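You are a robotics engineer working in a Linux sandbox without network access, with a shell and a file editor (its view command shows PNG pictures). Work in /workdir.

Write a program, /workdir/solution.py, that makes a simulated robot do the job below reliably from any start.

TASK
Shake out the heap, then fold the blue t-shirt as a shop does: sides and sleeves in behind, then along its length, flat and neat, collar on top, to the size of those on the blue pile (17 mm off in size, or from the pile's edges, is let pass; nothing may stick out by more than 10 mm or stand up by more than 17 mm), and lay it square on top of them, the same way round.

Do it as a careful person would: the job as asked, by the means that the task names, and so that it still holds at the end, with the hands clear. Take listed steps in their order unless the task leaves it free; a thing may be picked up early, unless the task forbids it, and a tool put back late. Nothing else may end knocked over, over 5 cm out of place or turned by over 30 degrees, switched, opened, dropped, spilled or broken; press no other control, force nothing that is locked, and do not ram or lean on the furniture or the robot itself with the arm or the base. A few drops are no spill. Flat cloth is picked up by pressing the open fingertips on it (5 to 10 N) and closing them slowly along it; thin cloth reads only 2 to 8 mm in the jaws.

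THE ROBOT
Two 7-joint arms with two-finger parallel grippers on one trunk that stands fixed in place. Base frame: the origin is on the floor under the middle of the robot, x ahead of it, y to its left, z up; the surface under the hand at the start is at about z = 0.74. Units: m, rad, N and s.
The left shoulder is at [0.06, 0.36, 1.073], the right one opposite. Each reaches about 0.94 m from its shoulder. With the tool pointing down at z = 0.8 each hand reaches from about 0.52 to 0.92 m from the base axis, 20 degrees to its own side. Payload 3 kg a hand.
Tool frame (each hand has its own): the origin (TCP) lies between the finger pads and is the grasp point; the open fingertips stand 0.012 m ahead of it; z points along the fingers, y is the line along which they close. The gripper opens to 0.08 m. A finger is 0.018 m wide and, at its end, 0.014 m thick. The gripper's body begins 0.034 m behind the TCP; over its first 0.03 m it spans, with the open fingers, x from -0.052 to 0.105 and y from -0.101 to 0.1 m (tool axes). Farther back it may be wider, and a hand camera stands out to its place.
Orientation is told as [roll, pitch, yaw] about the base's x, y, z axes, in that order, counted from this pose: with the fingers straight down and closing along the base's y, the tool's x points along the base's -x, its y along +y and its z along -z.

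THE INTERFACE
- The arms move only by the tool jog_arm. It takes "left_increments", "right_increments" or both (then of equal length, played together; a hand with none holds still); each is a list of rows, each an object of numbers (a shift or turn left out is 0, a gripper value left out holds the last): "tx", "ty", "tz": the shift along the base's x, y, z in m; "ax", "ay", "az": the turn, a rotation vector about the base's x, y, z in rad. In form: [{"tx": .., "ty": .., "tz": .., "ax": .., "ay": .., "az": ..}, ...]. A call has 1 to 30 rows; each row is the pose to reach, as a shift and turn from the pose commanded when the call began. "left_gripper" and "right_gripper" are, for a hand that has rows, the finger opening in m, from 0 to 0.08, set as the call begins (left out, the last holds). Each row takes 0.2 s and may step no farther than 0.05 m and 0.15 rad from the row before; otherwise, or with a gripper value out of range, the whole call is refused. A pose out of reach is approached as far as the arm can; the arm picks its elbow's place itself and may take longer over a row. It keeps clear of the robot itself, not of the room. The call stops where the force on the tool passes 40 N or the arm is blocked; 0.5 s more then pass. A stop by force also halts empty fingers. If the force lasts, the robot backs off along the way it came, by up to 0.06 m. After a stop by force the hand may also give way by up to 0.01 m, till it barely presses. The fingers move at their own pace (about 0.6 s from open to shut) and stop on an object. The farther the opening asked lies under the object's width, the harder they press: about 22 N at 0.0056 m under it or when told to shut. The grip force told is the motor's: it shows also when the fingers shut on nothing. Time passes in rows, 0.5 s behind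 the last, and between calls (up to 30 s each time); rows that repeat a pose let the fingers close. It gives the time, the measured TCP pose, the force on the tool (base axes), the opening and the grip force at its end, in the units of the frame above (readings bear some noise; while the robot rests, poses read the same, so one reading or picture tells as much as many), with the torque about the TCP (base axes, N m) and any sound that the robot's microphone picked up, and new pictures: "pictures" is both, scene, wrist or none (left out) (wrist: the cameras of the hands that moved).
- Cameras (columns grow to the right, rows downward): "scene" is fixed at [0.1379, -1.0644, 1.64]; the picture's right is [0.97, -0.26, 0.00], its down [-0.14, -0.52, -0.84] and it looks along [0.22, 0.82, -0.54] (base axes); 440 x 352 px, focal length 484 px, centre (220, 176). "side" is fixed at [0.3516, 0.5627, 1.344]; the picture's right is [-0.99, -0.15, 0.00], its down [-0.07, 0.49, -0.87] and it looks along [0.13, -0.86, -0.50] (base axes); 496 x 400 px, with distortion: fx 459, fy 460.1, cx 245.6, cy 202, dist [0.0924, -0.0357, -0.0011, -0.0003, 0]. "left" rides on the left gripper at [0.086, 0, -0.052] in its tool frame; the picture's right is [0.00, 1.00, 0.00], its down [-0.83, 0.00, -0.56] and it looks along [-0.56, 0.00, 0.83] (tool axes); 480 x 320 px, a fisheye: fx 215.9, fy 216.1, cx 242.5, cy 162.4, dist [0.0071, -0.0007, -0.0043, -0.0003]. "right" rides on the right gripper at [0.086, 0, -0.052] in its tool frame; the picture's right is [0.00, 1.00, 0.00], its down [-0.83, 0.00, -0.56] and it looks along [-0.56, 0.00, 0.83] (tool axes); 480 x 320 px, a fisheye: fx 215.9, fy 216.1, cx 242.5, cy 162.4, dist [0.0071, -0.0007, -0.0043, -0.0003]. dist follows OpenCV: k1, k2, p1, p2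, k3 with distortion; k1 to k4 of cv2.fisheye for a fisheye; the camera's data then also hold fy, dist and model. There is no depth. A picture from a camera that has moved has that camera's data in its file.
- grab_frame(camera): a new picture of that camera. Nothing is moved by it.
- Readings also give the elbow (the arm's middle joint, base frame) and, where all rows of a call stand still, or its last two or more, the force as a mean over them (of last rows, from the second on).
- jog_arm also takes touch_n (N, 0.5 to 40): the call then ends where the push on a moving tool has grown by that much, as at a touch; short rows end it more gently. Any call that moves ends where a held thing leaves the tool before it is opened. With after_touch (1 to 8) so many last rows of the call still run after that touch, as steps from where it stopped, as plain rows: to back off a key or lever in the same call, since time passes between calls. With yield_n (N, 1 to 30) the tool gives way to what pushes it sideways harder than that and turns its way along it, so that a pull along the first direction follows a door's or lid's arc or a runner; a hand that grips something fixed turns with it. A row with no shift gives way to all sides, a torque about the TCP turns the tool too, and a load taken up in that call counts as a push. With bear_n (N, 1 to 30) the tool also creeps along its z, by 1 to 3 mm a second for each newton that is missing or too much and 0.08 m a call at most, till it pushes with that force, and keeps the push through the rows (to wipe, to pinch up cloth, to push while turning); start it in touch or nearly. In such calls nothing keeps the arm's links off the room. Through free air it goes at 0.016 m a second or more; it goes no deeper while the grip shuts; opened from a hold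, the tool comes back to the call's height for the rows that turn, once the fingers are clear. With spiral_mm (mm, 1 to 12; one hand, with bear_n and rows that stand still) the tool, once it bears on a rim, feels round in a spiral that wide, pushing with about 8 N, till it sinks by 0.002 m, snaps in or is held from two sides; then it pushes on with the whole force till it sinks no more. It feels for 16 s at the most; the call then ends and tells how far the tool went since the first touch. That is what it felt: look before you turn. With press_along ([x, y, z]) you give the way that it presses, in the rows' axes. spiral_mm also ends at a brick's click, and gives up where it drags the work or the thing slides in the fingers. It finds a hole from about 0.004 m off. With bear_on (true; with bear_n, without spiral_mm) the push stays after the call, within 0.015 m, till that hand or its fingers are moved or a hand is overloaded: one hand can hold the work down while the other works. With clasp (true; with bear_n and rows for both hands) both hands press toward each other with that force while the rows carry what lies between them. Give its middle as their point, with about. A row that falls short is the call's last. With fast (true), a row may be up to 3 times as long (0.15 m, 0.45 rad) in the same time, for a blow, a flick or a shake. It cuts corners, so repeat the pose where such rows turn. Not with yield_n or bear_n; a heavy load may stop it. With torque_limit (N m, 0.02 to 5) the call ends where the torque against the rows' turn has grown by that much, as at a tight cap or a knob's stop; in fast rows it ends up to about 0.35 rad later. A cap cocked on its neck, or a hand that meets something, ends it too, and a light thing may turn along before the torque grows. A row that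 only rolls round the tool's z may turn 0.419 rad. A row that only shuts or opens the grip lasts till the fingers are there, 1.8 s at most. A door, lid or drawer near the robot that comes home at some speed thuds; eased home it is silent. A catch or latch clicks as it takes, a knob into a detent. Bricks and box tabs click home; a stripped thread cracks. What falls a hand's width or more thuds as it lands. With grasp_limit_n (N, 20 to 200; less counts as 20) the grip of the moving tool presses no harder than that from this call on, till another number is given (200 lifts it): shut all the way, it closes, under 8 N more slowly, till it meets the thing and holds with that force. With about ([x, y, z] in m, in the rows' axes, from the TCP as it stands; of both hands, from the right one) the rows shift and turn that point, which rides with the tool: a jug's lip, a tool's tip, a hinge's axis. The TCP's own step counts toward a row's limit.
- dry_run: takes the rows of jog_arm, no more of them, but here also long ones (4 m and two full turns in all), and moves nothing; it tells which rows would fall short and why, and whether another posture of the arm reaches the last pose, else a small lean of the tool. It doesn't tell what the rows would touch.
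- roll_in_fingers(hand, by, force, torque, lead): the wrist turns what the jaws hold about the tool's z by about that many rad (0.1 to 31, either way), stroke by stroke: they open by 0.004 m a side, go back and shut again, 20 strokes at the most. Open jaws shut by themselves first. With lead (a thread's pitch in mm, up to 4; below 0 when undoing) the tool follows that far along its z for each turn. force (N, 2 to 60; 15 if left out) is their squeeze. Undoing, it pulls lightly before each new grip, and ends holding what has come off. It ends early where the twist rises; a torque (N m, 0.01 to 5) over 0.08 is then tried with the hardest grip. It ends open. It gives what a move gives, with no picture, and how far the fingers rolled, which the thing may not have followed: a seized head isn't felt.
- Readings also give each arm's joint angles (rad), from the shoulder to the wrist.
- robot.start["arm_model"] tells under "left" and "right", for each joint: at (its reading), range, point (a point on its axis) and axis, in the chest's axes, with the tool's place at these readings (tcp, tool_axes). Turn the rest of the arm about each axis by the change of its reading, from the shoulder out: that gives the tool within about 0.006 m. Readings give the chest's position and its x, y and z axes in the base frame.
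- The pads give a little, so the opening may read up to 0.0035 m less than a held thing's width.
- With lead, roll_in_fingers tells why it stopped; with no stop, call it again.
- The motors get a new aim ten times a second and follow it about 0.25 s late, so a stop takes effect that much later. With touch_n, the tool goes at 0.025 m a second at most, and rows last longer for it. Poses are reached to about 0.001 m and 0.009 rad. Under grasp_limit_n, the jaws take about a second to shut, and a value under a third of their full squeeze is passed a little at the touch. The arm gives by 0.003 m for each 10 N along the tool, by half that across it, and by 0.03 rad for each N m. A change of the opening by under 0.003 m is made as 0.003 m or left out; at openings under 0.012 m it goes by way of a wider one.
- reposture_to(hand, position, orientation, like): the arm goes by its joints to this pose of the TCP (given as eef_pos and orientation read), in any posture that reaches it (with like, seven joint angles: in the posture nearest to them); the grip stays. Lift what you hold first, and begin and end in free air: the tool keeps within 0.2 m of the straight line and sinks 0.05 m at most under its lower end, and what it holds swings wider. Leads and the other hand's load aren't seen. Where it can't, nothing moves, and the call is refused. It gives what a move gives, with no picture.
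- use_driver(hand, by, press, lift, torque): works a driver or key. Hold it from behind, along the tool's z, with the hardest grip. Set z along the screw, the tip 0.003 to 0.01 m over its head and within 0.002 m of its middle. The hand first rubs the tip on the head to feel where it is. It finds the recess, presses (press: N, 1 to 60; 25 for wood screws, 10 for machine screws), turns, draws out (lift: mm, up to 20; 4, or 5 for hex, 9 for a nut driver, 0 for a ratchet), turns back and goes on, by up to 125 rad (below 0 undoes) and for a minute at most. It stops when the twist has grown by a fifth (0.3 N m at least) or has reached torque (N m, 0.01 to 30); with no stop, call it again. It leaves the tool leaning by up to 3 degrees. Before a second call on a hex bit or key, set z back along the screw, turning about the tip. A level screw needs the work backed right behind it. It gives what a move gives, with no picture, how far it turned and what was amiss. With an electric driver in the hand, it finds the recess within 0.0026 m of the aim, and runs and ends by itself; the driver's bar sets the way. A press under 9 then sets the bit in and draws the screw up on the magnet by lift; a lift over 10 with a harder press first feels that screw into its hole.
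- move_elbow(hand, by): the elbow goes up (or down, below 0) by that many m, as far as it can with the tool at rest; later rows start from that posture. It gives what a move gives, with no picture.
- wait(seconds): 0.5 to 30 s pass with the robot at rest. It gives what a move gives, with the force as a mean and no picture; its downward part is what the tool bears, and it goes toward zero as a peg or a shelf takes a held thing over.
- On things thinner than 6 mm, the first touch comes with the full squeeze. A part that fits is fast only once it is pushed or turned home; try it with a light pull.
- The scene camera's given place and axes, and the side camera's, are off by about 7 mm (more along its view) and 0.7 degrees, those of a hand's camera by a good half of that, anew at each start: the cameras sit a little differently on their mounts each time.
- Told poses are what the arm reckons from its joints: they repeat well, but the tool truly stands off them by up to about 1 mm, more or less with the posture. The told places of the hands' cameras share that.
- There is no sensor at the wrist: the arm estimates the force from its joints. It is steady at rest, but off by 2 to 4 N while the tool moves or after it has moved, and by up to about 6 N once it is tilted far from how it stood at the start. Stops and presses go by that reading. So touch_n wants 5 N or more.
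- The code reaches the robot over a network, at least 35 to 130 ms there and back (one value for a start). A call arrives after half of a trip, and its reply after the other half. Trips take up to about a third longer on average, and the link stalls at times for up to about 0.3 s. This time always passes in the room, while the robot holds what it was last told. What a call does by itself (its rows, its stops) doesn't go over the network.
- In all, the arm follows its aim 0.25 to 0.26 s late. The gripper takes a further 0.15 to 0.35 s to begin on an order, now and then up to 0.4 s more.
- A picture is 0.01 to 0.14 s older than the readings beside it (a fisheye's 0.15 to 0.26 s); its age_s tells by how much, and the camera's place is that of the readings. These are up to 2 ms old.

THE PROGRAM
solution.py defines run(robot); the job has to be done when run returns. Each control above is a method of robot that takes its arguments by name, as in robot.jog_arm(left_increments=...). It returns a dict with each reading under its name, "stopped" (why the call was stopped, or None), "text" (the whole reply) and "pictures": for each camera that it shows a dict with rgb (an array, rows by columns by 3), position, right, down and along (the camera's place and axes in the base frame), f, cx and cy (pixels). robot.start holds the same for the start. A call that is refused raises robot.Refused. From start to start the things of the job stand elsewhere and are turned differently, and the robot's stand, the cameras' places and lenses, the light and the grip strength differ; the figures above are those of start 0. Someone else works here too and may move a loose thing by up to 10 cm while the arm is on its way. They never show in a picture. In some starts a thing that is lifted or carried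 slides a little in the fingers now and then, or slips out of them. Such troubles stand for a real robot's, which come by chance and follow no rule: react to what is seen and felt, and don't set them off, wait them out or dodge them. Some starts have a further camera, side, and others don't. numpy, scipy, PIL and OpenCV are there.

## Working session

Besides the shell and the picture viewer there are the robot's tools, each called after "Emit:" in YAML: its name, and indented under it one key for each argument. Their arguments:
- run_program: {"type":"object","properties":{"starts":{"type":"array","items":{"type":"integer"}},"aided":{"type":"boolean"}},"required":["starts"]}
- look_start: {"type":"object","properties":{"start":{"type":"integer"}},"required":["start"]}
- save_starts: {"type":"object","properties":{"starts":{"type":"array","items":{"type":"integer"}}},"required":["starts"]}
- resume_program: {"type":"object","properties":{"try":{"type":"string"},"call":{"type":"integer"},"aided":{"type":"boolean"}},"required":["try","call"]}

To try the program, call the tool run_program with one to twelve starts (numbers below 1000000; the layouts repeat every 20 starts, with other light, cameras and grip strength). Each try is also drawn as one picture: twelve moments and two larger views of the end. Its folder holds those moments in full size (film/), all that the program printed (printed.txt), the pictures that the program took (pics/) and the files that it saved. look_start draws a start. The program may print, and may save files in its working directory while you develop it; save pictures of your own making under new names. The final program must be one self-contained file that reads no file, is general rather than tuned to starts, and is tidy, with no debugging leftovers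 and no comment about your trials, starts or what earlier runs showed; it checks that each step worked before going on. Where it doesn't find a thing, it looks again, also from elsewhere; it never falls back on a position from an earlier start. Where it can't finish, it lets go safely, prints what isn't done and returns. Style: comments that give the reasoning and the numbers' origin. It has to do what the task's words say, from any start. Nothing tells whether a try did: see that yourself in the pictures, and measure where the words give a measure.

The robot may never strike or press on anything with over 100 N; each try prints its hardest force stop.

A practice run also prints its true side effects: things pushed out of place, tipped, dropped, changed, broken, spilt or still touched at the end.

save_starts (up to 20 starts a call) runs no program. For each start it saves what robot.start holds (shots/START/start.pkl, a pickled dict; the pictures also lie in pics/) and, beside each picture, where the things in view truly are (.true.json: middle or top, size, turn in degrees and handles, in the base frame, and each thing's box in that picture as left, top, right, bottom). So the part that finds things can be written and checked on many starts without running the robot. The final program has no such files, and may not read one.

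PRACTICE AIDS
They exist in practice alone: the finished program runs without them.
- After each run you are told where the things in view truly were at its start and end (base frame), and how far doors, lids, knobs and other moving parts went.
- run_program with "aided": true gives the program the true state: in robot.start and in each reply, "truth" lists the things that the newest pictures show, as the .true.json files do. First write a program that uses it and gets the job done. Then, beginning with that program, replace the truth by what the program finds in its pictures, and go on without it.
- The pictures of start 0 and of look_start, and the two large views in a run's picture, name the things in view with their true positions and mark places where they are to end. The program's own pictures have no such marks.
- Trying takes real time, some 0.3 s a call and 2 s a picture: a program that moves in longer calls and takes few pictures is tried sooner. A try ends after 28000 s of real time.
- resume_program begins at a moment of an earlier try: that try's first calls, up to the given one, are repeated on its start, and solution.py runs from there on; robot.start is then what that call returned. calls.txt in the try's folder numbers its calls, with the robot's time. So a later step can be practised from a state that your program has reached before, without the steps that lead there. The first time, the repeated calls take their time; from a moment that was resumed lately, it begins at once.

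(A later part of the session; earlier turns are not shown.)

```bash
cd /workdir; mkdir -p dev view; python3 -c "
import pickle, json, glob
import numpy as np, cv2
for i in range(20):
    s=pickle.load(open(f'shots/{i}/start.pkl','rb'))
    print('==',i,list(s['pictures']),s['left_eef_pos'],s['right_eef_pos'],s['pictures']['scene']['position'], s['pictures'].get('side',{}).get('position'), s['chest position'])
    seen={}
    for f in glob.glob(f'shots/{i}/pics/*.true.json'):
        t=json.load(open(f))
        for o in (t if isinstance(t,list) else t.get('things',t)):
            key=json.dumps({k:v for k,v in o.items() if k!='box'})
            seen[key]=o
    for k in sorted(seen): print('   ',k)
"
```

```text
== 0 ['scene', 'right', 'left', 'side'] [0.6634, 0.1063, 1.0775] [0.5093, -0.4209, 1.0177] [ 0.1379 -1.0644  1.64  ] [0.3516 0.5627 1.344 ] [-0.0001, 0.0003, 1.0729]
    {"name": "blue t-shirt", "centre": [0.42, -0.087, 0.774], "corners": [[0.328, -0.045, 0.762], [0.409, -0.18, 0.75], [0.512, -0.125, 0.786], [0.412, 0.031, 0.75]], "top_z": 0.854, "own_corners": [[0.409, -0.12, 0.741], [0.398, -0.063, 0.742], [0.411, 0.026, 0.741], [0.463, -0.14, 0.741]], "lies_open": 0.18, "neck": [0.415, -0.062, 0.797]}
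    {"name": "folded blue t-shirt", "centre": [0.438, -0.314, 0.771], "size": [0.189, 0.229, 0.021], "yaw": -75.0, "tilt": 0, "foot_top_z": [0.761, 0.782]}
    {"name": "folded blue t-shirt", "centre": [0.448, -0.302, 0.75], "size": [0.189, 0.229, 0.021], "yaw": -77.0, "tilt": 0, "foot_top_z": [0.738, 0.762]}
    {"name": "grass nozzle", "centre": [0.498, -0.66, 0.756], "size": [0.026, 0.026, 0.033], "yaw": -90.0, "tilt": 0, "foot_top_z": [0.74, 0.773]}
    {"name": "icing bottle", "centre": [0.388, -0.59, 0.791], "size": [0.044, 0.044, 0.102], "yaw": -90.0, "tilt": 0, "foot_top_z": [0.74, 0.842]}
    {"name": "icing bottle", "centre": [0.468, -0.59, 0.791], "size": [0.044, 0.044, 0.102], "yaw": -90.0, "tilt": 0, "foot_top_z": [0.74, 0.842]}
    {"name": "icing bottle", "centre": [0.548, -0.59, 0.791], "size": [0.044, 0.044, 0.102], "yaw": -90.0, "tilt": 0, "foot_top_z": [0.74, 0.842]}
    {"name": "round nozzle", "centre": [0.378, -0.66, 0.758], "size": [0.026, 0.026, 0.036], "yaw": -90.0, "tilt": 0, "foot_top_z": [0.74, 0.776]}
    {"name": "star nozzle", "centre": [0.438, -0.66, 0.759], "size": [0.026, 0.026, 0.038], "yaw": -90.0, "tilt": 0, "foot_top_z": [0.74, 0.778]}
    {"name": "washing basket", "centre": [0.773, -0.37, 0.777], "size": [0.25, 0.21, 0.075], "yaw": -90.0, "tilt": 0, "foot_top_z": [0.74, 0.815]}
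== 1 ['scene', 'right', 'left', 'side'] [0.6124, 0.1631, 1.0693] [0.5274, -0.3559, 1.1149] [ 0.206  -0.7333  1.3666] [0.3691 0.5172 1.4445] [-0.0, 0.0001, 1.073]
    {"name": "blue t-shirt", "centre": [0.464, -0.082, 0.776], "corners": [[0.373, -0.045, 0.748], [0.451, -0.175, 0.745], [0.553, -0.135, 0.758], [0.485, 0.015, 0.753]], "top_z": 0.87, "own_corners": [[0.529, -0.083, 0.742], [0.469, -0.088, 0.741], [0.427, 0.013, 0.741], [0.517, -0.158, 0.746]], "lies_open": 0.19, "neck": [0.376, -0.081, 0.75]}
    {"name": "folded blue t-shirt", "centre": [0.46, -0.351, 0.771], "size": [0.189, 0.229, 0.021], "yaw": -90.0, "tilt": 0, "foot_top_z": [0.761, 0.782]}
    {"name": "folded blue t-shirt", "centre": [0.47, -0.348, 0.75], "size": [0.189, 0.229, 0.021], "yaw": -93.0, "tilt": 0, "foot_top_z": [0.738, 0.762]}
    {"name": "icing bottle", "centre": [0.438, -0.59, 0.791], "size": [0.044, 0.044, 0.102], "yaw": -90.0, "tilt": 0, "foot_top_z": [0.74, 0.842]}
    {"name": "icing bottle", "centre": [0.518, -0.59, 0.791], "size": [0.044, 0.044, 0.102], "yaw": -90.0, "tilt": 0, "foot_top_z": [0.74, 0.842]}
    {"name": "icing bottle", "centre": [0.598, -0.59, 0.791], "size": [0.044, 0.044, 0.102], "yaw": -90.0, "tilt": 0, "foot_top_z": [0.74, 0.842]}
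    {"name": "small dropper bottle", "centre": [0.358, 0.369, 0.773], "size": [0.024, 0.024, 0.066], "yaw": -115.0, "tilt": 0, "foot_top_z": [0.74, 0.806]}
    {"name": "small dropper bottle", "centre": [0.398, 0.411, 0.773], "size": [0.024, 0.024, 0.066], "yaw": -65.0, "tilt": 0, "foot_top_z": [0.74, 0.806]}
    {"name": "washing basket", "centre": [0.785, -0.333, 0.777], "size": [0.25, 0.21, 0.075], "yaw": -93.0, "tilt": 0, "foot_top_z": [0.74, 0.815]}
== 2 ['scene', 'right', 'left', 'side'] [0.619, 0.1402, 1.0684] [0.5279, -0.4097, 1.0278] [0.1489 0.5277 1.3603] [-0.0266 -1.0521  1.5358] [0.0001, -0.0, 1.0731]
    {"name": "blue t-shirt", "centre": [0.414, -0.082, 0.776], "corners": [[0.323, -0.045, 0.748], [0.401, -0.175, 0.745], [0.503, -0.135, 0.758], [0.435, 0.015, 0.753]], "top_z": 0.87, "own_corners": [[0.479, -0.083, 0.742], [0.419, -0.088, 0.741], [0.377, 0.013, 0.741], [0.467, -0.158, 0.746]], "lies_open": 0.19, "neck": [0.326, -0.081, 0.75]}
    {"name": "folded blue t-shirt", "centre": [0.445, -0.357, 0.771], "size": [0.189, 0.229, 0.021], "yaw": -78.0, "tilt": 0, "foot_top_z": [0.761, 0.782]}
    {"name": "folded blue t-shirt", "centre": [0.456, -0.345, 0.75], "size": [0.189, 0.229, 0.021], "yaw": -81.0, "tilt": 0, "foot_top_z": [0.738, 0.762]}
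    {"name": "grass nozzle", "centre": [0.498, -0.66, 0.756], "size": [0.026, 0.026, 0.033], "yaw": -90.0, "tilt": 0, "foot_top_z": [0.74, 0.773]}
    {"name": "icing bottle", "centre": [0.388, -0.59, 0.791], "size": [0.044, 0.044, 0.102], "yaw": -90.0, "tilt": 0, "foot_top_z": [0.74, 0.842]}
    {"name": "icing bottle", "centre": [0.468, -0.59, 0.791], "size": [0.044, 0.044, 0.102], "yaw": -90.0, "tilt": 0, "foot_top_z": [0.74, 0.842]}
    {"name": "icing bottle", "centre": [0.548, -0.59, 0.791], "size": [0.044, 0.044, 0.102], "yaw": -90.0, "tilt": 0, "foot_top_z": [0.74, 0.842]}
    {"name": "round nozzle", "centre": [0.378, -0.66, 0.758], "size": [0.026, 0.026, 0.036], "yaw": -90.0, "tilt": 0, "foot_top_z": [0.74, 0.776]}
    {"name": "star nozzle", "centre": [0.438, -0.66, 0.759], "size": [0.026, 0.026, 0.038], "yaw": -90.0, "tilt": 0, "foot_top_z": [0.74, 0.778]}
    {"name": "washing basket", "centre": [0.737, -0.358, 0.777], "size": [0.25, 0.21, 0.075], "yaw": -91.0, "tilt": 0, "foot_top_z": [0.74, 0.815]}
== 3 ['scene', 'right', 'left', 'side'] [0.6266, 0.1654, 1.0657] [0.5765, -0.3084, 1.0429] [0.8646 0.1923 1.528 ] [ 0.3396 -0.5541  1.5285] [-0.0001, 0.0001, 1.073]
    {"name": "blue t-shirt", "centre": [0.512, -0.063, 0.774], "corners": [[0.42, -0.024, 0.786], [0.52, -0.181, 0.75], [0.604, -0.105, 0.762], [0.523, 0.031, 0.75]], "top_z": 0.854, "own_corners": [[0.523, -0.029, 0.741], [0.534, -0.087, 0.742], [0.521, -0.175, 0.741], [0.469, -0.01, 0.741]], "lies_open": 0.18, "neck": [0.517, -0.087, 0.797]}
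    {"name": "folded blue t-shirt", "centre": [0.572, -0.302, 0.771], "size": [0.189, 0.229, 0.021], "yaw": -102.0, "tilt": 0, "foot_top_z": [0.761, 0.782]}
    {"name": "folded blue t-shirt", "centre": [0.581, -0.304, 0.75], "size": [0.189, 0.229, 0.021], "yaw": -104.0, "tilt": 0, "foot_top_z": [0.738, 0.762]}
    {"name": "icing bottle", "centre": [0.488, -0.59, 0.791], "size": [0.044, 0.044, 0.102], "yaw": -90.0, "tilt": 0, "foot_top_z": [0.74, 0.842]}
    {"name": "icing bottle", "centre": [0.568, -0.59, 0.791], "size": [0.044, 0.044, 0.102], "yaw": -90.0, "tilt": 0, "foot_top_z": [0.74, 0.842]}
    {"name": "icing bottle", "centre": [0.648, -0.59, 0.791], "size": [0.044, 0.044, 0.102], "yaw": -90.0, "tilt": 0, "foot_top_z": [0.74, 0.842]}
    {"name": "small dropper bottle", "centre": [0.408, 0.369, 0.773], "size": [0.024, 0.024, 0.066], "yaw": -115.0, "tilt": 0, "foot_top_z": [0.74, 0.806]}
    {"name": "small dropper bottle", "centre": [0.448, 0.411, 0.773], "size": [0.024, 0.024, 0.066], "yaw": -65.0, "tilt": 0, "foot_top_z": [0.74, 0.806]}
    {"name": "washing basket", "centre": [0.859, -0.371, 0.777], "size": [0.25, 0.21, 0.075], "yaw": -92.0, "tilt": 0, "foot_top_z": [0.74, 0.815]}
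== 4 ['scene', 'right', 'left', 'side'] [0.5221, 0.1856, 1.0973] [0.5505, -0.3719, 1.0397] [ 0.2018 -0.723   1.4122] [0.264  0.5485 1.4118] [-0.0, 0.0001, 1.0731]
    {"name": "blue t-shirt", "centre": [0.412, -0.063, 0.774], "corners": [[0.32, -0.024, 0.786], [0.42, -0.18, 0.75], [0.504, -0.105, 0.762], [0.423, 0.031, 0.75]], "top_z": 0.854, "own_corners": [[0.423, -0.029, 0.741], [0.434, -0.087, 0.742], [0.421, -0.175, 0.741], [0.369, -0.01, 0.741]], "lies_open": 0.18, "neck": [0.417, -0.087, 0.797]}
    {"name": "folded blue t-shirt", "centre": [0.457, -0.334, 0.771], "size": [0.189, 0.229, 0.021], "yaw": -58.0, "tilt": 0, "foot_top_z": [0.761, 0.782]}
    {"name": "folded blue t-shirt", "centre": [0.462, -0.329, 0.75], "size": [0.189, 0.229, 0.021], "yaw": -60.0, "tilt": 0, "foot_top_z": [0.738, 0.762]}
    {"name": "grass nozzle", "centre": [0.498, -0.66, 0.756], "size": [0.026, 0.026, 0.033], "yaw": -90.0, "tilt": 0, "foot_top_z": [0.74, 0.773]}
    {"name": "icing bottle", "centre": [0.388, -0.59, 0.791], "size": [0.044, 0.044, 0.102], "yaw": -90.0, "tilt": 0, "foot_top_z": [0.74, 0.842]}
    {"name": "icing bottle", "centre": [0.468, -0.59, 0.791], "size": [0.044, 0.044, 0.102], "yaw": -90.0, "tilt": 0, "foot_top_z": [0.74, 0.842]}
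    {"name": "icing bottle", "centre": [0.548, -0.59, 0.791], "size": [0.044, 0.044, 0.102], "yaw": -90.0, "tilt": 0, "foot_top_z": [0.74, 0.842]}
    {"name": "round nozzle", "centre": [0.378, -0.66, 0.758], "size": [0.026, 0.026, 0.036], "yaw": -90.0, "tilt": 0, "foot_top_z": [0.74, 0.776]}
    {"name": "small dropper bottle", "centre": [0.308, 0.369, 0.773], "size": [0.024, 0.024, 0.066], "yaw": -115.0, "tilt": 0, "foot_top_z": [0.74, 0.806]}
    {"name": "small dropper bottle", "centre": [0.348, 0.411, 0.773], "size": [0.024, 0.024, 0.066], "yaw": -65.0, "tilt": 0, "foot_top_z": [0.74, 0.806]}
    {"name": "star nozzle", "centre": [0.438, -0.66, 0.759], "size": [0.026, 0.026, 0.038], "yaw": -90.0, "tilt": 0, "foot_top_z": [0.74, 0.778]}
    {"name": "washing basket", "centre": [0.768, -0.348, 0.777], "size": [0.25, 0.21, 0.075], "yaw": -87.0, "tilt": 0, "foot_top_z": [0.74, 0.815]}
== 5 ['scene', 'right', 'left', 'side'] [0.4061, 0.0607, 1.0983] [0.573, -0.3196, 1.1002] [ 0.0643 -0.7058  1.3306] [0.6764 0.4419 1.3419] [0.0, -0.0003, 1.073]
    {"name": "blue t-shirt", "centre": [0.418, -0.068, 0.776], "corners": [[0.329, -0.015, 0.758], [0.397, -0.165, 0.753], [0.509, -0.105, 0.748], [0.431, 0.025, 0.745]], "top_z": 0.87, "own_corners": [[0.353, -0.067, 0.742], [0.413, -0.062, 0.741], [0.455, -0.163, 0.741], [0.365, 0.008, 0.746]], "lies_open": 0.19, "neck": [0.506, -0.069, 0.75]}
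    {"name": "folded blue t-shirt", "centre": [0.421, -0.369, 0.771], "size": [0.189, 0.229, 0.021], "yaw": -80.0, "tilt": 0, "foot_top_z": [0.761, 0.782]}
    {"name": "folded blue t-shirt", "centre": [0.432, -0.357, 0.75], "size": [0.189, 0.229, 0.021], "yaw": -83.0, "tilt": 0, "foot_top_z": [0.738, 0.762]}
    {"name": "icing bottle", "centre": [0.468, -0.59, 0.791], "size": [0.044, 0.044, 0.102], "yaw": -90.0, "tilt": 0, "foot_top_z": [0.74, 0.842]}
    {"name": "icing bottle", "centre": [0.548, -0.59, 0.791], "size": [0.044, 0.044, 0.102], "yaw": -90.0, "tilt": 0, "foot_top_z": [0.74, 0.842]}
    {"name": "washing basket", "centre": [0.757, -0.34, 0.777], "size": [0.25, 0.21, 0.075], "yaw": -84.0, "tilt": 0, "foot_top_z": [0.74, 0.815]}
== 6 ['scene', 'right', 'left', 'side'] [0.6481, 0.15, 1.0792] [0.5823, -0.3562, 1.1007] [ 0.2463 -0.9335  1.7458] [0.1324 0.3108 1.5907] [0.0, 0.0003, 1.0728]
    {"name": "blue t-shirt", "centre": [0.42, -0.087, 0.774], "corners": [[0.328, -0.045, 0.762], [0.409, -0.181, 0.75], [0.512, -0.126, 0.786], [0.412, 0.031, 0.75]], "top_z": 0.854, "own_corners": [[0.409, -0.121, 0.741], [0.398, -0.063, 0.742], [0.411, 0.025, 0.741], [0.463, -0.14, 0.741]], "lies_open": 0.18, "neck": [0.415, -0.063, 0.797]}
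    {"name": "folded blue t-shirt", "centre": [0.424, -0.343, 0.771], "size": [0.189, 0.229, 0.021], "yaw": -109.0, "tilt": 0, "foot_top_z": [0.761, 0.782]}
    {"name": "folded blue t-shirt", "centre": [0.433, -0.341, 0.75], "size": [0.189, 0.229, 0.021], "yaw": -112.0, "tilt": 0, "foot_top_z": [0.738, 0.762]}
    {"name": "icing bottle", "centre": [0.388, -0.59, 0.791], "size": [0.044, 0.044, 0.102], "yaw": -90.0, "tilt": 0, "foot_top_z": [0.74, 0.842]}
    {"name": "icing bottle", "centre": [0.468, -0.59, 0.791], "size": [0.044, 0.044, 0.102], "yaw": -90.0, "tilt": 0, "foot_top_z": [0.74, 0.842]}
    {"name": "icing bottle", "centre": [0.548, -0.59, 0.791], "size": [0.044, 0.044, 0.102], "yaw": -90.0, "tilt": 0, "foot_top_z": [0.74, 0.842]}
    {"name": "washing basket", "centre": [0.755, -0.323, 0.777], "size": [0.25, 0.21, 0.075], "yaw": -96.0, "tilt": 0, "foot_top_z": [0.74, 0.815]}
== 7 ['scene', 'right', 'left', 'side'] [0.5413, -0.0355, 1.0433] [0.3717, -0.4229, 1.0472] [ 0.1147 -0.8098  1.2925] [0.375  0.4037 1.2921] [-0.0001, -0.0, 1.073]
    {"name": "blue t-shirt", "centre": [0.42, -0.187, 0.774], "corners": [[0.328, -0.145, 0.762], [0.409, -0.28, 0.75], [0.512, -0.225, 0.786], [0.412, -0.069, 0.75]], "top_z": 0.854, "own_corners": [[0.409, -0.22, 0.741], [0.398, -0.163, 0.742], [0.411, -0.074, 0.741], [0.463, -0.24, 0.741]], "lies_open": 0.18, "neck": [0.415, -0.162, 0.797]}
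    {"name": "folded blue t-shirt", "centre": [0.486, -0.447, 0.771], "size": [0.189, 0.229, 0.021], "yaw": -96.0, "tilt": 0, "foot_top_z": [0.761, 0.782]}
    {"name": "folded blue t-shirt", "centre": [0.496, -0.45, 0.75], "size": [0.189, 0.229, 0.021], "yaw": -98.0, "tilt": 0, "foot_top_z": [0.738, 0.762]}
    {"name": "icing bottle", "centre": [0.388, -0.69, 0.791], "size": [0.044, 0.044, 0.102], "yaw": -90.0, "tilt": 0, "foot_top_z": [0.74, 0.842]}
    {"name": "icing bottle", "centre": [0.468, -0.69, 0.791], "size": [0.044, 0.044, 0.102], "yaw": -90.0, "tilt": 0, "foot_top_z": [0.74, 0.842]}
    {"name": "icing bottle", "centre": [0.548, -0.69, 0.791], "size": [0.044, 0.044, 0.102], "yaw": -90.0, "tilt": 0, "foot_top_z": [0.74, 0.842]}
    {"name": "round nozzle", "centre": [0.378, -0.76, 0.758], "size": [0.026, 0.026, 0.036], "yaw": -90.0, "tilt": 0, "foot_top_z": [0.74, 0.776]}
    {"name": "star nozzle", "centre": [0.438, -0.76, 0.759], "size": [0.026, 0.026, 0.038], "yaw": -90.0, "tilt": 0, "foot_top_z": [0.74, 0.778]}
== 8 ['scene', 'right', 'left', 'side'] [0.5164, 0.1591, 1.0119] [0.4785, -0.3424, 1.034] [ 0.7953 -0.5205  1.374 ] [ 0.1359 -0.6489  1.3743] [0.0001, 0.0001, 1.073]
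    {"name": "blue t-shirt", "centre": [0.47, -0.087, 0.774], "corners": [[0.378, -0.045, 0.762], [0.459, -0.18, 0.75], [0.562, -0.125, 0.786], [0.462, 0.031, 0.75]], "top_z": 0.854, "own_corners": [[0.459, -0.12, 0.741], [0.448, -0.063, 0.742], [0.461, 0.026, 0.741], [0.513, -0.14, 0.741]], "lies_open": 0.18, "neck": [0.465, -0.062, 0.797]}
    {"name": "colour holder", "centre": [0.468, 0.495, 0.753], "size": [0.3, 0.056, 0.025], "yaw": -90.0, "tilt": 0, "foot_top_z": [0.74, 0.765]}
    {"name": "folded blue t-shirt", "centre": [0.499, -0.373, 0.771], "size": [0.189, 0.229, 0.021], "yaw": -91.0, "tilt": 0, "foot_top_z": [0.761, 0.782]}
    {"name": "folded blue t-shirt", "centre": [0.509, -0.371, 0.75], "size": [0.189, 0.229, 0.021], "yaw": -94.0, "tilt": 0, "foot_top_z": [0.738, 0.762]}
    {"name": "icing bottle", "centre": [0.438, -0.59, 0.791], "size": [0.044, 0.044, 0.102], "yaw": -90.0, "tilt": 0, "foot_top_z": [0.74, 0.842]}
    {"name": "icing bottle", "centre": [0.518, -0.59, 0.791], "size": [0.044, 0.044, 0.102], "yaw": -90.0, "tilt": 0, "foot_top_z": [0.74, 0.842]}
    {"name": "icing bottle", "centre": [0.598, -0.59, 0.791], "size": [0.044, 0.044, 0.102], "yaw": -90.0, "tilt": 0, "foot_top_z": [0.74, 0.842]}
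    {"name": "round nozzle", "centre": [0.428, -0.66, 0.758], "size": [0.026, 0.026, 0.036], "yaw": -90.0, "tilt": 0, "foot_top_z": [0.74, 0.776]}
< truncated lines 89-128 >
...": [0.417, -0.087, 0.797]}
    {"name": "folded blue t-shirt", "centre": [0.442, -0.326, 0.771], "size": [0.189, 0.229, 0.021], "yaw": -83.0, "tilt": 0, "foot_top_z": [0.761, 0.782]}
    {"name": "folded blue t-shirt", "centre": [0.454, -0.316, 0.75], "size": [0.189, 0.229, 0.021], "yaw": -86.0, "tilt": 0, "foot_top_z": [0.738, 0.762]}
    {"name": "icing bottle", "centre": [0.388, -0.59, 0.791], "size": [0.044, 0.044, 0.102], "yaw": -90.0, "tilt": 0, "foot_top_z": [0.74, 0.842]}
    {"name": "icing bottle", "centre": [0.468, -0.59, 0.791], "size": [0.044, 0.044, 0.102], "yaw": -90.0, "tilt": 0, "foot_top_z": [0.74, 0.842]}
    {"name": "icing bottle", "centre": [0.548, -0.59, 0.791], "size": [0.044, 0.044, 0.102], "yaw": -90.0, "tilt": 0, "foot_top_z": [0.74, 0.842]}
    {"name": "washing basket", "centre": [0.734, -0.351, 0.777], "size": [0.25, 0.21, 0.075], "yaw": -84.0, "tilt": 0, "foot_top_z": [0.74, 0.815]}
== 13 ['scene', 'right', 'left', 'side'] [0.6432, -0.0174, 1.0078] [0.4085, -0.4255, 1.0616] [ 0.7203 -0.6433  1.4826] [ 0.1148 -0.7056  1.3981] [-0.0, 0.0, 1.073]
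    {"name": "blue t-shirt", "centre": [0.47, -0.187, 0.774], "corners": [[0.378, -0.145, 0.762], [0.459, -0.28, 0.75], [0.562, -0.225, 0.786], [0.462, -0.069, 0.75]], "top_z": 0.854, "own_corners": [[0.459, -0.22, 0.741], [0.448, -0.163, 0.742], [0.461, -0.074, 0.741], [0.513, -0.24, 0.741]], "lies_open": 0.18, "neck": [0.465, -0.162, 0.797]}
    {"name": "folded blue t-shirt", "centre": [0.494, -0.414, 0.771], "size": [0.189, 0.229, 0.021], "yaw": -96.0, "tilt": 0, "foot_top_z": [0.761, 0.782]}
    {"name": "folded blue t-shirt", "centre": [0.504, -0.417, 0.75], "size": [0.189, 0.229, 0.021], "yaw": -99.0, "tilt": 0, "foot_top_z": [0.738, 0.762]}
    {"name": "icing bottle", "centre": [0.438, -0.69, 0.791], "size": [0.044, 0.044, 0.102], "yaw": -90.0, "tilt": 0, "foot_top_z": [0.74, 0.842]}
    {"name": "icing bottle", "centre": [0.518, -0.69, 0.791], "size": [0.044, 0.044, 0.102], "yaw": -90.0, "tilt": 0, "foot_top_z": [0.74, 0.842]}
    {"name": "icing bottle", "centre": [0.598, -0.69, 0.791], "size": [0.044, 0.044, 0.102], "yaw": -90.0, "tilt": 0, "foot_top_z": [0.74, 0.842]}
== 14 ['scene', 'right', 'left', 'side'] [0.4078, 0.0463, 1.068] [0.5359, -0.4431, 1.1101] [ 0.1025 -1.0505  1.6612] [ 0.735  -0.5055  1.5666] [0.0, 0.0001, 1.0731]
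    {"name": "blue t-shirt", "centre": [0.414, -0.082, 0.776], "corners": [[0.323, -0.045, 0.748], [0.401, -0.175, 0.745], [0.503, -0.135, 0.758], [0.435, 0.015, 0.753]], "top_z": 0.87, "own_corners": [[0.479, -0.082, 0.742], [0.419, -0.088, 0.741], [0.377, 0.013, 0.741], [0.467, -0.158, 0.746]], "lies_open": 0.19, "neck": [0.326, -0.081, 0.75]}
    {"name": "folded blue t-shirt", "centre": [0.397, -0.323, 0.771], "size": [0.189, 0.229, 0.021], "yaw": -88.0, "tilt": 0, "foot_top_z": [0.761, 0.782]}
    {"name": "folded blue t-shirt", "centre": [0.407, -0.319, 0.75], "size": [0.189, 0.229, 0.021], "yaw": -91.0, "tilt": 0, "foot_top_z": [0.738, 0.762]}
    {"name": "grass nozzle", "centre": [0.498, -0.66, 0.756], "size": [0.026, 0.026, 0.033], "yaw": -90.0, "tilt": 0, "foot_top_z": [0.74, 0.773]}
    {"name": "icing bottle", "centre": [0.388, -0.59, 0.791], "size": [0.044, 0.044, 0.102], "yaw": -90.0, "tilt": 0, "foot_top_z": [0.74, 0.842]}
    {"name": "icing bottle", "centre": [0.468, -0.59, 0.791], "size": [0.044, 0.044, 0.102], "yaw": -90.0, "tilt": 0, "foot_top_z": [0.74, 0.842]}
    {"name": "icing bottle", "centre": [0.548, -0.59, 0.791], "size": [0.044, 0.044, 0.102], "yaw": -90.0, "tilt": 0, "foot_top_z": [0.74, 0.842]}
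    {"name": "round nozzle", "centre": [0.378, -0.66, 0.758], "size": [0.026, 0.026, 0.036], "yaw": -90.0, "tilt": 0, "foot_top_z": [0.74, 0.776]}
    {"name": "star nozzle", "centre": [0.438, -0.66, 0.759], "size": [0.026, 0.026, 0.038], "yaw": -90.0, "tilt": 0, "foot_top_z": [0.74, 0.778]}
    {"name": "washing basket", "centre": [0.729, -0.345, 0.777], "size": [0.25, 0.21, 0.075], "yaw": -79.0, "tilt": 0, "foot_top_z": [0.74, 0.815]}
== 15 ['scene', 'right', 'left', 'side'] [0.5644, 0.1987, 1.0578] [0.5621, -0.3884, 1.0049] [0.6639 0.2767 1.6065] [ 0.7365 -0.3942  1.6068] [0.0001, -0.0001, 1.073]
    {"name": "blue t-shirt", "centre": [0.412, -0.063, 0.774], "corners": [[0.32, -0.024, 0.786], [0.42, -0.181, 0.75], [0.504, -0.105, 0.762], [0.423, 0.031, 0.75]], "top_z": 0.854, "own_corners": [[0.423, -0.029, 0.741], [0.434, -0.087, 0.742], [0.421, -0.175, 0.741], [0.369, -0.01, 0.741]], "lies_open": 0.18, "neck": [0.417, -0.087, 0.797]}
    {"name": "folded blue t-shirt", "centre": [0.416, -0.359, 0.771], "size": [0.189, 0.229, 0.021], "yaw": -99.0, "tilt": 0, "foot_top_z": [0.761, 0.782]}
    {"name": "folded blue t-shirt", "centre": [0.426, -0.362, 0.75], "size": [0.189, 0.229, 0.021], "yaw": -102.0, "tilt": 0, "foot_top_z": [0.738, 0.762]}
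    {"name": "grass nozzle", "centre": [0.498, -0.66, 0.756], "size": [0.026, 0.026, 0.033], "yaw": -90.0, "tilt": 0, "foot_top_z": [0.74, 0.773]}
    {"name": "icing bottle", "centre": [0.388, -0.59, 0.791], "size": [0.044, 0.044, 0.102], "yaw": -90.0, "tilt": 0, "foot_top_z": [0.74, 0.842]}
    {"name": "icing bottle", "centre": [0.468, -0.59, 0.791], "size": [0.044, 0.044, 0.102], "yaw": -90.0, "tilt": 0, "foot_top_z": [0.74, 0.842]}
    {"name": "icing bottle", "centre": [0.548, -0.59, 0.791], "size": [0.044, 0.044, 0.102], "yaw": -90.0, "tilt": 0, "foot_top_z": [0.74, 0.842]}
    {"name": "round nozzle", "centre": [0.378, -0.66, 0.758], "size": [0.026, 0.026, 0.036], "yaw": -90.0, "tilt": 0, "foot_top_z": [0.74, 0.776]}
    {"name": "small dropper bottle", "centre": [0.308, 0.369, 0.773], "size": [0.024, 0.024, 0.066], "yaw": -115.0, "tilt": 0, "foot_top_z": [0.74, 0.806]}
    {"name": "small dropper bottle", "centre": [0.348, 0.411, 0.773], "size": [0.024, 0.024, 0.066], "yaw": -65.0, "tilt": 0, "foot_top_z": [0.74, 0.806]}
    {"name": "star nozzle", "centre": [0.438, -0.66, 0.759], "size": [0.026, 0.026, 0.038], "yaw": -90.0, "tilt": 0, "foot_top_z": [0.74, 0.778]}
    {"name": "striped tea towel", "centre": [0.607, 0.504, 0.767], "corners": [[0.546, 0.414, 0.752], [0.678, 0.376, 0.762], [0.62, 0.646, 0.766], [0.552, 0.626, 0.751]], "top_z": 0.819, "own_corners": [[0.62, 0.646, 0.766], [0.542, 0.504, 0.745], [0.688, 0.402, 0.747], [0.677, 0.488, 0.745]], "lies_open": 0.2}
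    {"name": "towel tray", "centre": [0.593, 0.495, 0.752], "size": [0.3, 0.225, 0.025], "yaw": -90.0, "tilt": 0, "foot_top_z": [0.74, 0.765]}
    {"name": "washing basket", "centre": [0.729, -0.342, 0.777], "size": [0.25, 0.21, 0.075], "yaw": -106.0, "tilt": 0, "foot_top_z": [0.74, 0.815]}
== 16 ['scene', 'right', 'left', 'side'] [0.5292, 0.145, 1.0077] [0.5085, -0.412, 1.0348] [0.7322 0.1047 1.584 ] [ 0.224  -0.6822  1.4851] [0.0001, 0.0, 1.073]
    {"name": "blue t-shirt", "centre": [0.42, -0.087, 0.774], "corners": [[0.328, -0.045, 0.762], [0.409, -0.18, 0.75], [0.512, -0.125, 0.786], [0.412, 0.031, 0.75]], "top_z": 0.854, "own_corners": [[0.409, -0.12, 0.741], [0.398, -0.063, 0.742], [0.411, 0.026, 0.741], [0.463, -0.14, 0.741]], "lies_open": 0.18, "neck": [0.415, -0.062, 0.797]}
    {"name": "colour holder", "centre": [0.418, 0.495, 0.753], "size": [0.3, 0.056, 0.025], "yaw": -90.0, "tilt": 0, "foot_top_z": [0.74, 0.765]}
    {"name": "folded blue t-shirt", "centre": [0.449, -0.333, 0.771], "size": [0.189, 0.229, 0.021], "yaw": -72.0, "tilt": 0, "foot_top_z": [0.761, 0.782]}
    {"name": "folded blue t-shirt", "centre": [0.458, -0.323, 0.75], "size": [0.189, 0.229, 0.021], "yaw": -74.0, "tilt": 0, "foot_top_z": [0.738, 0.762]}
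    {"name": "grass nozzle", "centre": [0.498, -0.66, 0.756], "size": [0.026, 0.026, 0.033], "yaw": -90.0, "tilt": 0, "foot_top_z": [0.74, 0.773]}
    {"name": "icing bottle", "centre": [0.388, -0.59, 0.791], "size": [0.044, 0.044, 0.102], "yaw": -90.0, "tilt": 0, "foot_top_z": [0.74, 0.842]}
    {"name": "icing bottle", "centre": [0.468, -0.59, 0.791], "size": [0.044, 0.044, 0.102], "yaw": -90.0, "tilt": 0, "foot_top_z": [0.74, 0.842]}
    {"name": "icing bottle", "centre": [0.548, -0.59, 0.791], "size": [0.044, 0.044, 0.102], "yaw": -90.0, "tilt": 0, "foot_top_z": [0.74, 0.842]}
    {"name": "round nozzle", "centre": [0.378, -0.66, 0.758], "size": [0.026, 0.026, 0.036], "yaw": -90.0, "tilt": 0, "foot_top_z": [0.74, 0.776]}
    {"name": "small dropper bottle", "centre": [0.308, 0.369, 0.773], "size": [0.024, 0.024, 0.066], "yaw": -115.0, "tilt": 0, "foot_top_z": [0.74, 0.806]}
    {"name": "small dropper bottle", "centre": [0.308, 0.453, 0.773], "size": [0.024, 0.024, 0.066], "yaw": -90.0, "tilt": 0, "foot_top_z": [0.74, 0.806]}
    {"name": "small dropper bottle", "centre": [0.348, 0.411, 0.773], "size": [0.024, 0.024, 0.066], "yaw": -65.0, "tilt": 0, "foot_top_z": [0.74, 0.806]}
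    {"name": "star nozzle", "centre": [0.438, -0.66, 0.759], "size": [0.026, 0.026, 0.038], "yaw": -90.0, "tilt": 0, "foot_top_z": [0.74, 0.778]}
    {"name": "striped tea towel", "centre": [0.607, 0.504, 0.767], "corners": [[0.545, 0.415, 0.752], [0.678, 0.376, 0.762], [0.62, 0.646, 0.766], [0.552, 0.627, 0.751]], "top_z": 0.819, "own_corners": [[0.62, 0.646, 0.766], [0.542, 0.504, 0.745], [0.688, 0.402, 0.747], [0.677, 0.488, 0.745]], "lies_open": 0.2}
    {"name": "towel tray", "centre": [0.593, 0.495, 0.752], "size": [0.3, 0.225, 0.025], "yaw": -90.0, "tilt": 0, "foot_top_z": [0.74, 0.765]}
    {"name": "washing basket", "centre": [0.748, -0.315, 0.777], "size": [0.25, 0.21, 0.075], "yaw": -101.0, "tilt": 0, "foot_top_z": [0.74, 0.815]}
== 17 ['scene', 'right', 'left', 'side'] [0.5031, 0.149, 1.0534] [0.5994, -0.359, 1.1055] [ 0.24   -0.6509  1.5307] [0.2772 0.697  1.7812] [-0.0, -0.0, 1.0729]
    {"name": "blue t-shirt", "centre": [0.414, -0.082, 0.776], "corners": [[0.323, -0.045, 0.748], [0.401, -0.175, 0.745], [0.503, -0.135, 0.758], [0.435, 0.015, 0.753]], "top_z": 0.87, "own_corners": [[0.479, -0.083, 0.742], [0.419, -0.088, 0.741], [0.377, 0.013, 0.741], [0.467, -0.158, 0.746]], "lies_open": 0.19, "neck": [0.326, -0.081, 0.75]}
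    {"name": "folded blue t-shirt", "centre": [0.431, -0.338, 0.771], "size": [0.189, 0.229, 0.021], "yaw": -84.0, "tilt": 0, "foot_top_z": [0.761, 0.782]}
    {"name": "folded blue t-shirt", "centre": [0.443, -0.329, 0.75], "size": [0.189, 0.229, 0.021], "yaw": -87.0, "tilt": 0, "foot_top_z": [0.738, 0.762]}
    {"name": "icing bottle", "centre": [0.468, -0.59, 0.791], "size": [0.044, 0.044, 0.102], "yaw": -90.0, "tilt": 0, "foot_top_z": [0.74, 0.842]}
    {"name": "icing bottle", "centre": [0.548, -0.59, 0.791], "size": [0.044, 0.044, 0.102], "yaw": -90.0, "tilt": 0, "foot_top_z": [0.74, 0.842]}
    {"name": "light switch rocker", "centre": [0.884, -0.55, 1.193], "handles": [[0.884, -0.55, 1.173]], "moves": "turns", "axis": [0.0, -1.0, 0.0], "pivot": [0.885, -0.55, 1.193], "now": 7.0, "shut_open": [-7.0, 7.0]}
    {"name": "small dropper bottle", "centre": [0.308, 0.369, 0.773], "size": [0.024, 0.024, 0.066], "yaw": -115.0, "tilt": 0, "foot_top_z": [0.74, 0.806]}
    {"name": "small dropper bottle", "centre": [0.348, 0.411, 0.773], "size": [0.024, 0.024, 0.066], "yaw": -65.0, "tilt": 0, "foot_top_z": [0.74, 0.806]}
    {"name": "washing basket", "centre": [0.736, -0.333, 0.777], "size": [0.25, 0.21, 0.075], "yaw": -84.0, "tilt": 0, "foot_top_z": [0.74, 0.815]}
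== 18 ['scene', 'right', 'left', 'side'] [0.51, 0.0992, 1.1022] [0.465, -0.3498, 1.0609] [ 0.7466 -0.3988  1.5339] [0.2359 0.4095 1.4847] [-0.0, -0.0001, 1.073]
    {"name": "blue t-shirt", "centre": [0.412, -0.063, 0.774], "corners": [[0.32, -0.024, 0.786], [0.42, -0.18, 0.75], [0.504, -0.105, 0.762], [0.423, 0.031, 0.75]], "top_z": 0.854, "own_corners": [[0.423, -0.029, 0.741], [0.434, -0.087, 0.742], [0.421, -0.175, 0.741], [0.369, -0.01, 0.741]], "lies_open": 0.18, "neck": [0.417, -0.087, 0.797]}
    {"name": "folded blue t-shirt", "centre": [0.418, -0.337, 0.771], "size": [0.189, 0.229, 0.021], "yaw": -78.0, "tilt": 0, "foot_top_z": [0.761, 0.782]}
    {"name": "folded blue t-shirt", "centre": [0.429, -0.324, 0.75], "size": [0.189, 0.229, 0.021], "yaw": -81.0, "tilt": 0, "foot_top_z": [0.738, 0.762]}
    {"name": "grass nozzle", "centre": [0.498, -0.66, 0.756], "size": [0.026, 0.026, 0.033], "yaw": -90.0, "tilt": 0, "foot_top_z": [0.74, 0.773]}
    {"name": "icing bottle", "centre": [0.388, -0.59, 0.791], "size": [0.044, 0.044, 0.102], "yaw": -90.0, "tilt": 0, "foot_top_z": [0.74, 0.842]}
    {"name": "icing bottle", "centre": [0.468, -0.59, 0.791], "size": [0.044, 0.044, 0.102], "yaw": -90.0, "tilt": 0, "foot_top_z": [0.74, 0.842]}
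    {"name": "icing bottle", "centre": [0.548, -0.59, 0.791], "size": [0.044, 0.044, 0.102], "yaw": -90.0, "tilt": 0, "foot_top_z": [0.74, 0.842]}
    {"name": "round nozzle", "centre": [0.378, -0.66, 0.758], "size": [0.026, 0.026, 0.036], "yaw": -90.0, "tilt": 0, "foot_top_z": [0.74, 0.776]}
    {"name": "star nozzle", "centre": [0.438, -0.66, 0.759], "size": [0.026, 0.026, 0.038], "yaw": -90.0, "tilt": 0, "foot_top_z": [0.74, 0.778]}
    {"name": "washing basket", "centre": [0.727, -0.36, 0.777], "size": [0.25, 0.21, 0.075], "yaw": -93.0, "tilt": 0, "foot_top_z": [0.74, 0.815]}
== 19 ['scene', 'right', 'left', 'side'] [0.4083, -0.0445, 1.0801] [0.4206, -0.4024, 1.0144] [ 0.6855 -0.6257  1.3552] [-0.0967 -0.6037  1.3558] [-0.0, 0.0001, 1.0732]
    {"name": "blue t-shirt", "centre": [0.42, -0.187, 0.774], "corners": [[0.328, -0.145, 0.762], [0.409, -0.28, 0.75], [0.512, -0.225, 0.786], [0.412, -0.069, 0.75]], "top_z": 0.854, "own_corners": [[0.409, -0.22, 0.741], [0.398, -0.163, 0.742], [0.411, -0.074, 0.741], [0.463, -0.24, 0.741]], "lies_open": 0.18, "neck": [0.415, -0.162, 0.797]}
    {"name": "folded blue t-shirt", "centre": [0.458, -0.409, 0.771], "size": [0.189, 0.229, 0.021], "yaw": -104.0, "tilt": 0, "foot_top_z": [0.761, 0.782]}
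    {"name": "folded blue t-shirt", "centre": [0.467, -0.409, 0.75], "size": [0.189, 0.229, 0.021], "yaw": -107.0, "tilt": 0, "foot_top_z": [0.738, 0.762]}
    {"name": "icing bottle", "centre": [0.388, -0.69, 0.791], "size": [0.044, 0.044, 0.102], "yaw": -90.0, "tilt": 0, "foot_top_z": [0.74, 0.842]}
    {"name": "icing bottle", "centre": [0.468, -0.69, 0.791], "size": [0.044, 0.044, 0.102], "yaw": -90.0, "tilt": 0, "foot_top_z": [0.74, 0.842]}
    {"name": "icing bottle", "centre": [0.548, -0.69, 0.791], "size": [0.044, 0.044, 0.102], "yaw": -90.0, "tilt": 0, "foot_top_z": [0.74, 0.842]}
    {"name": "round nozzle", "centre": [0.378, -0.76, 0.758], "size": [0.026, 0.026, 0.036], "yaw": -90.0, "tilt": 0, "foot_top_z": [0.74, 0.776]}
    {"name": "star nozzle", "centre": [0.438, -0.76, 0.759], "size": [0.026, 0.026, 0.038], "yaw": -90.0, "tilt": 0, "foot_top_z": [0.74, 0.778]}
    {"name": "washing basket", "centre": [0.744, -0.462, 0.777], "size": [0.25, 0.21, 0.075], "yaw": -94.0, "tilt": 0, "foot_top_z": [0.74, 0.815]}
```

```bash
cd /workdir; python3 -c "
import pickle, json, glob
import numpy as np, cv2
ims=[];ims2=[]
for i in range(20):
    s=pickle.load(open(f'shots/{i}/start.pkl','rb'))
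    seen={}
    for f in glob.glob(f'shots/{i}/pics/*.true.json'):
        for o in json.load(open(f))['things']:
            seen[(o['name'],tuple(o['centre']))]=o
    g=lambda n:[o for k,o in seen.items() if k[0]==n]
    h=g('blue t-shirt')[0]; p=max(g('folded blue t-shirt'),key=lambda o:o['centre'][2]); b=g('washing basket'); ib=g('icing bottle')
    print(i,'heap',h['centre'],'neck',h['neck'],'pile',p['centre'][:2],p['yaw'],'basket',b and b[0]['centre'][:2], max(o['centre'][0] for o in ib), ib[0]['centre'][1], 'side' in s['pictures'])
    im=s['pictures']['scene']['rgb']; ims.append(cv2.resize(im,(380,304),interpolation=cv2.INTER_AREA))
    im=s['pictures']['left']['rgb']; ims2.append(cv2.resize(im,(380,253),interpolation=cv2.INTER_AREA))
M=np.vstack([np.hstack(ims[r*5:r*5+5]) for r in range(4)])
cv2.imwrite('view/scenes.png',M[:,:,::-1])
M=np.vstack([np.hstack(ims2[r*5:r*5+5]) for r in range(4)])
cv2.imwrite('view/lefts.png',M[:,:,::-1])
"
```

```text
0 heap [0.42, -0.087, 0.774] neck [0.415, -0.062, 0.797] pile [0.438, -0.314] -75.0 basket [0.773, -0.37] 0.548 -0.59 True
1 heap [0.464, -0.082, 0.776] neck [0.376, -0.081, 0.75] pile [0.46, -0.351] -90.0 basket [0.785, -0.333] 0.598 -0.59 True
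2 heap [0.414, -0.082, 0.776] neck [0.326, -0.081, 0.75] pile [0.445, -0.357] -78.0 basket [0.737, -0.358] 0.548 -0.59 True
3 heap [0.512, -0.063, 0.774] neck [0.517, -0.087, 0.797] pile [0.572, -0.302] -102.0 basket [0.859, -0.371] 0.648 -0.59 True
4 heap [0.412, -0.063, 0.774] neck [0.417, -0.087, 0.797] pile [0.457, -0.334] -58.0 basket [0.768, -0.348] 0.548 -0.59 True
5 heap [0.418, -0.068, 0.776] neck [0.506, -0.069, 0.75] pile [0.421, -0.369] -80.0 basket [0.757, -0.34] 0.548 -0.59 True
6 heap [0.42, -0.087, 0.774] neck [0.415, -0.063, 0.797] pile [0.424, -0.343] -109.0 basket [0.755, -0.323] 0.548 -0.59 True
7 heap [0.42, -0.187, 0.774] neck [0.415, -0.162, 0.797] pile [0.486, -0.447] -96.0 basket [] 0.548 -0.69 True
8 heap [0.47, -0.087, 0.774] neck [0.465, -0.062, 0.797] pile [0.499, -0.373] -91.0 basket [0.803, -0.325] 0.598 -0.59 True
9 heap [0.412, -0.063, 0.774] neck [0.417, -0.087, 0.797] pile [0.491, -0.343] -93.0 basket [0.762, -0.326] 0.548 -0.59 True
10 heap [0.52, -0.087, 0.774] neck [0.515, -0.063, 0.797] pile [0.559, -0.343] -105.0 basket [0.866, -0.363] 0.648 -0.59 True
11 heap [0.414, -0.082, 0.776] neck [0.326, -0.081, 0.75] pile [0.458, -0.377] -83.0 basket [0.737, -0.354] 0.548 -0.59 True
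12 heap [0.412, -0.063, 0.774] neck [0.417, -0.087, 0.797] pile [0.442, -0.326] -83.0 basket [0.734, -0.351] 0.548 -0.59 True
13 heap [0.47, -0.187, 0.774] neck [0.465, -0.162, 0.797] pile [0.494, -0.414] -96.0 basket [] 0.598 -0.69 True
14 heap [0.414, -0.082, 0.776] neck [0.326, -0.081, 0.75] pile [0.397, -0.323] -88.0 basket [0.729, -0.345] 0.548 -0.59 True
15 heap [0.412, -0.063, 0.774] neck [0.417, -0.087, 0.797] pile [0.416, -0.359] -99.0 basket [0.729, -0.342] 0.548 -0.59 True
16 heap [0.42, -0.087, 0.774] neck [0.415, -0.062, 0.797] pile [0.449, -0.333] -72.0 basket [0.748, -0.315] 0.548 -0.59 True
17 heap [0.414, -0.082, 0.776] neck [0.326, -0.081, 0.75] pile [0.431, -0.338] -84.0 basket [0.736, -0.333] 0.548 -0.59 True
18 heap [0.412, -0.063, 0.774] neck [0.417, -0.087, 0.797] pile [0.418, -0.337] -78.0 basket [0.727, -0.36] 0.548 -0.59 True
19 heap [0.42, -0.187, 0.774] neck [0.415, -0.162, 0.797] pile [0.458, -0.409] -104.0 basket [0.744, -0.462] 0.548 -0.69 True
```

View /workdir/view/scenes.png

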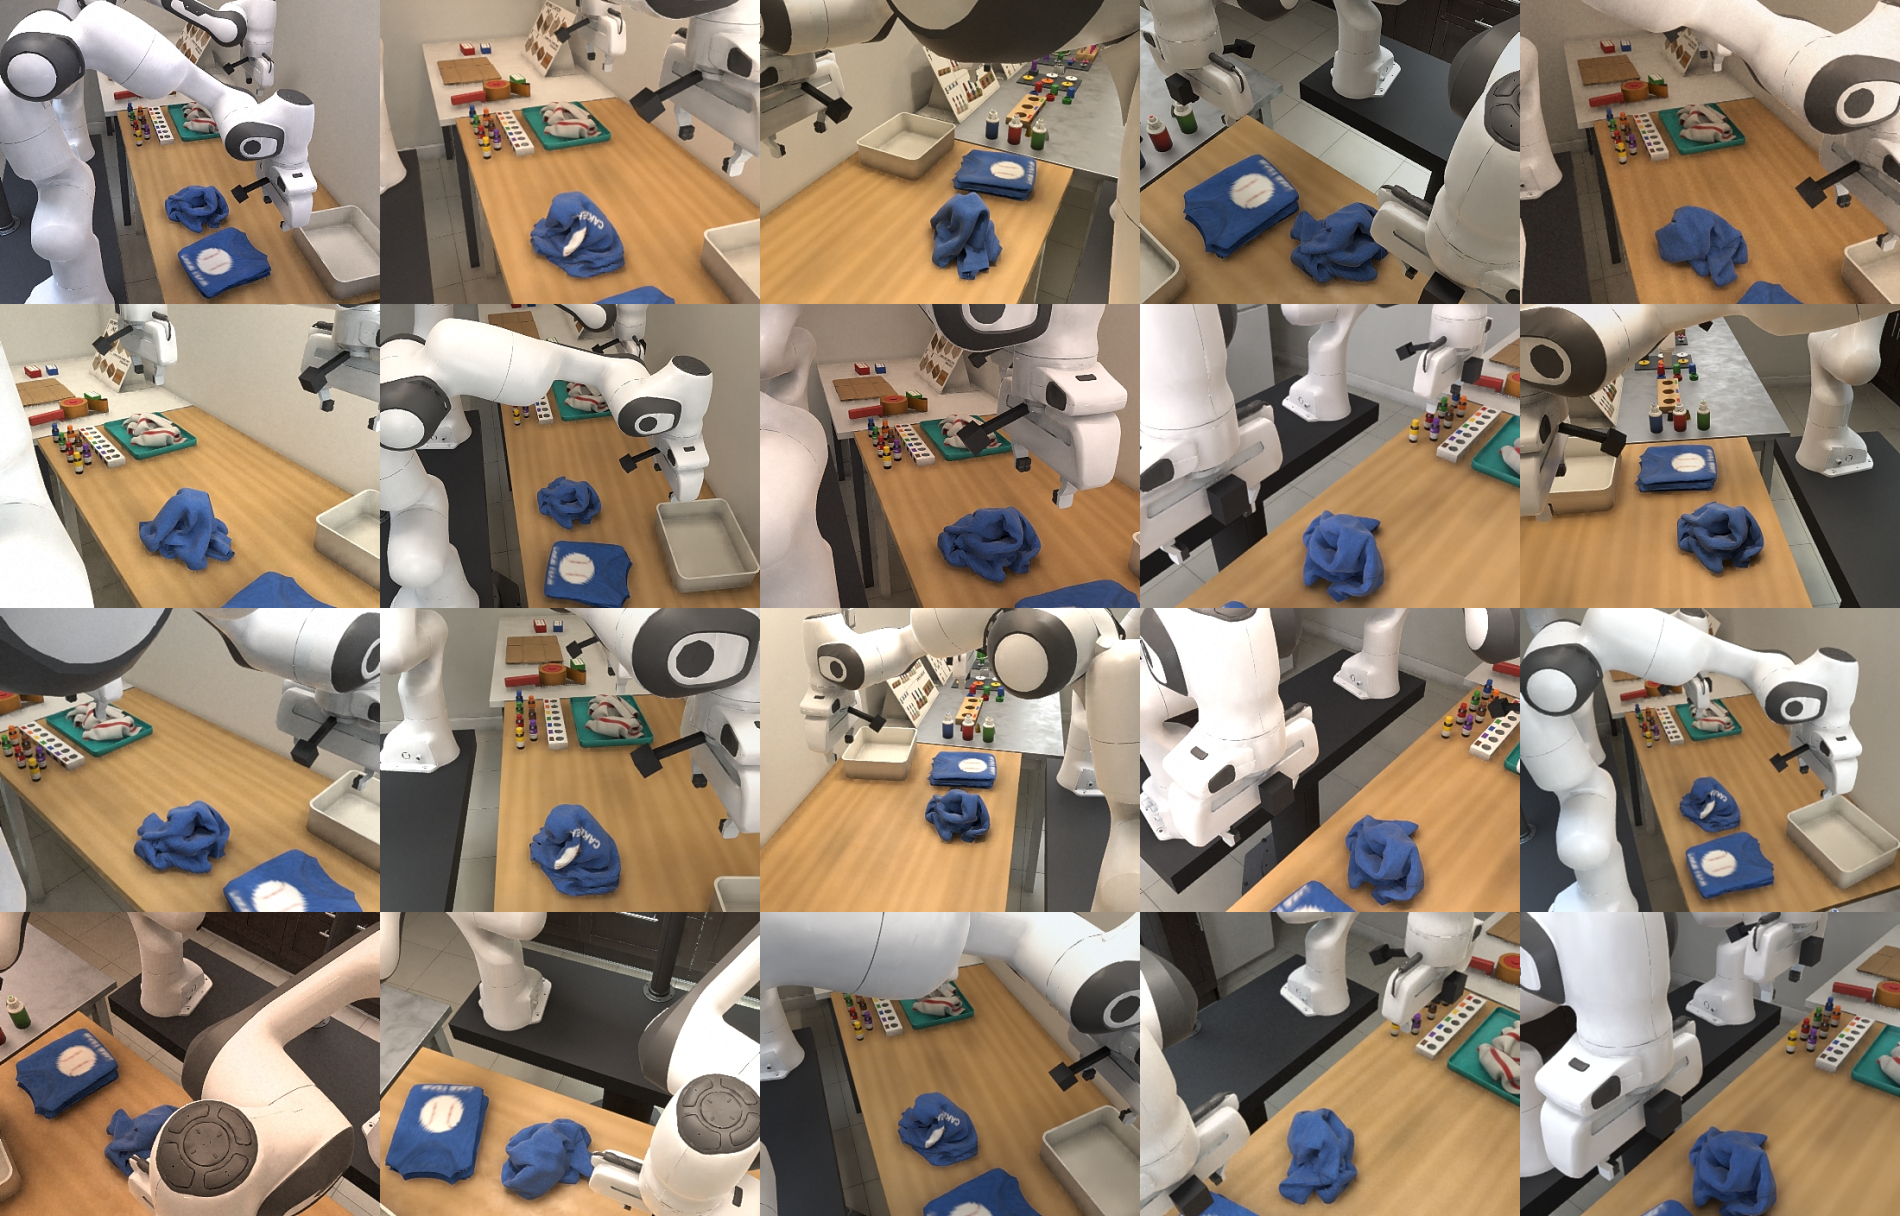

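Emit:
look_start:
  start: 3

```text
time: 0.0
left_eef_pos: [0.6266, 0.1654, 1.0657]
left_orientation: [0.0, 0.0, 0.0]
left_contact_force: [0.0, 0.0, 0.0]
left_wrist_torque: [0.0, 0.0, 0.0]
left_width: 0.08
left_finger_force: 0.1
left_joint angles: [0.25, 0.159, 0.086, 1.88, -0.016, 1.105, 0.342]
left_elbow: [0.1849, 0.321, 1.372]
right_eef_pos: [0.5765, -0.3084, 1.0429]
right_orientation: [0.0, 0.0, 0.0]
right_contact_force: [0.0, 0.0, 0.0]
right_wrist_torque: [0.0, 0.0, 0.0]
right_width: 0.08
right_finger_force: 0.0
right_joint angles: [0.084, -0.054, 0.016, 2.21, 0.002, 0.986, 0.099]
right_elbow: [0.1249, -0.3529, 1.393]
chest position: [-0.0001, 0.0001, 1.073]
chest axes: [[1.0, 0.0, 0.0], [0.0, 1.0, 0.0], [0.0, 0.0, 1.0]]
pictures: runs/002_start3/pics/000_scene.png, runs/002_start3/pics/000_right.png, runs/002_start3/pics/000_left.png, runs/002_start3/pics/000_side.png
```

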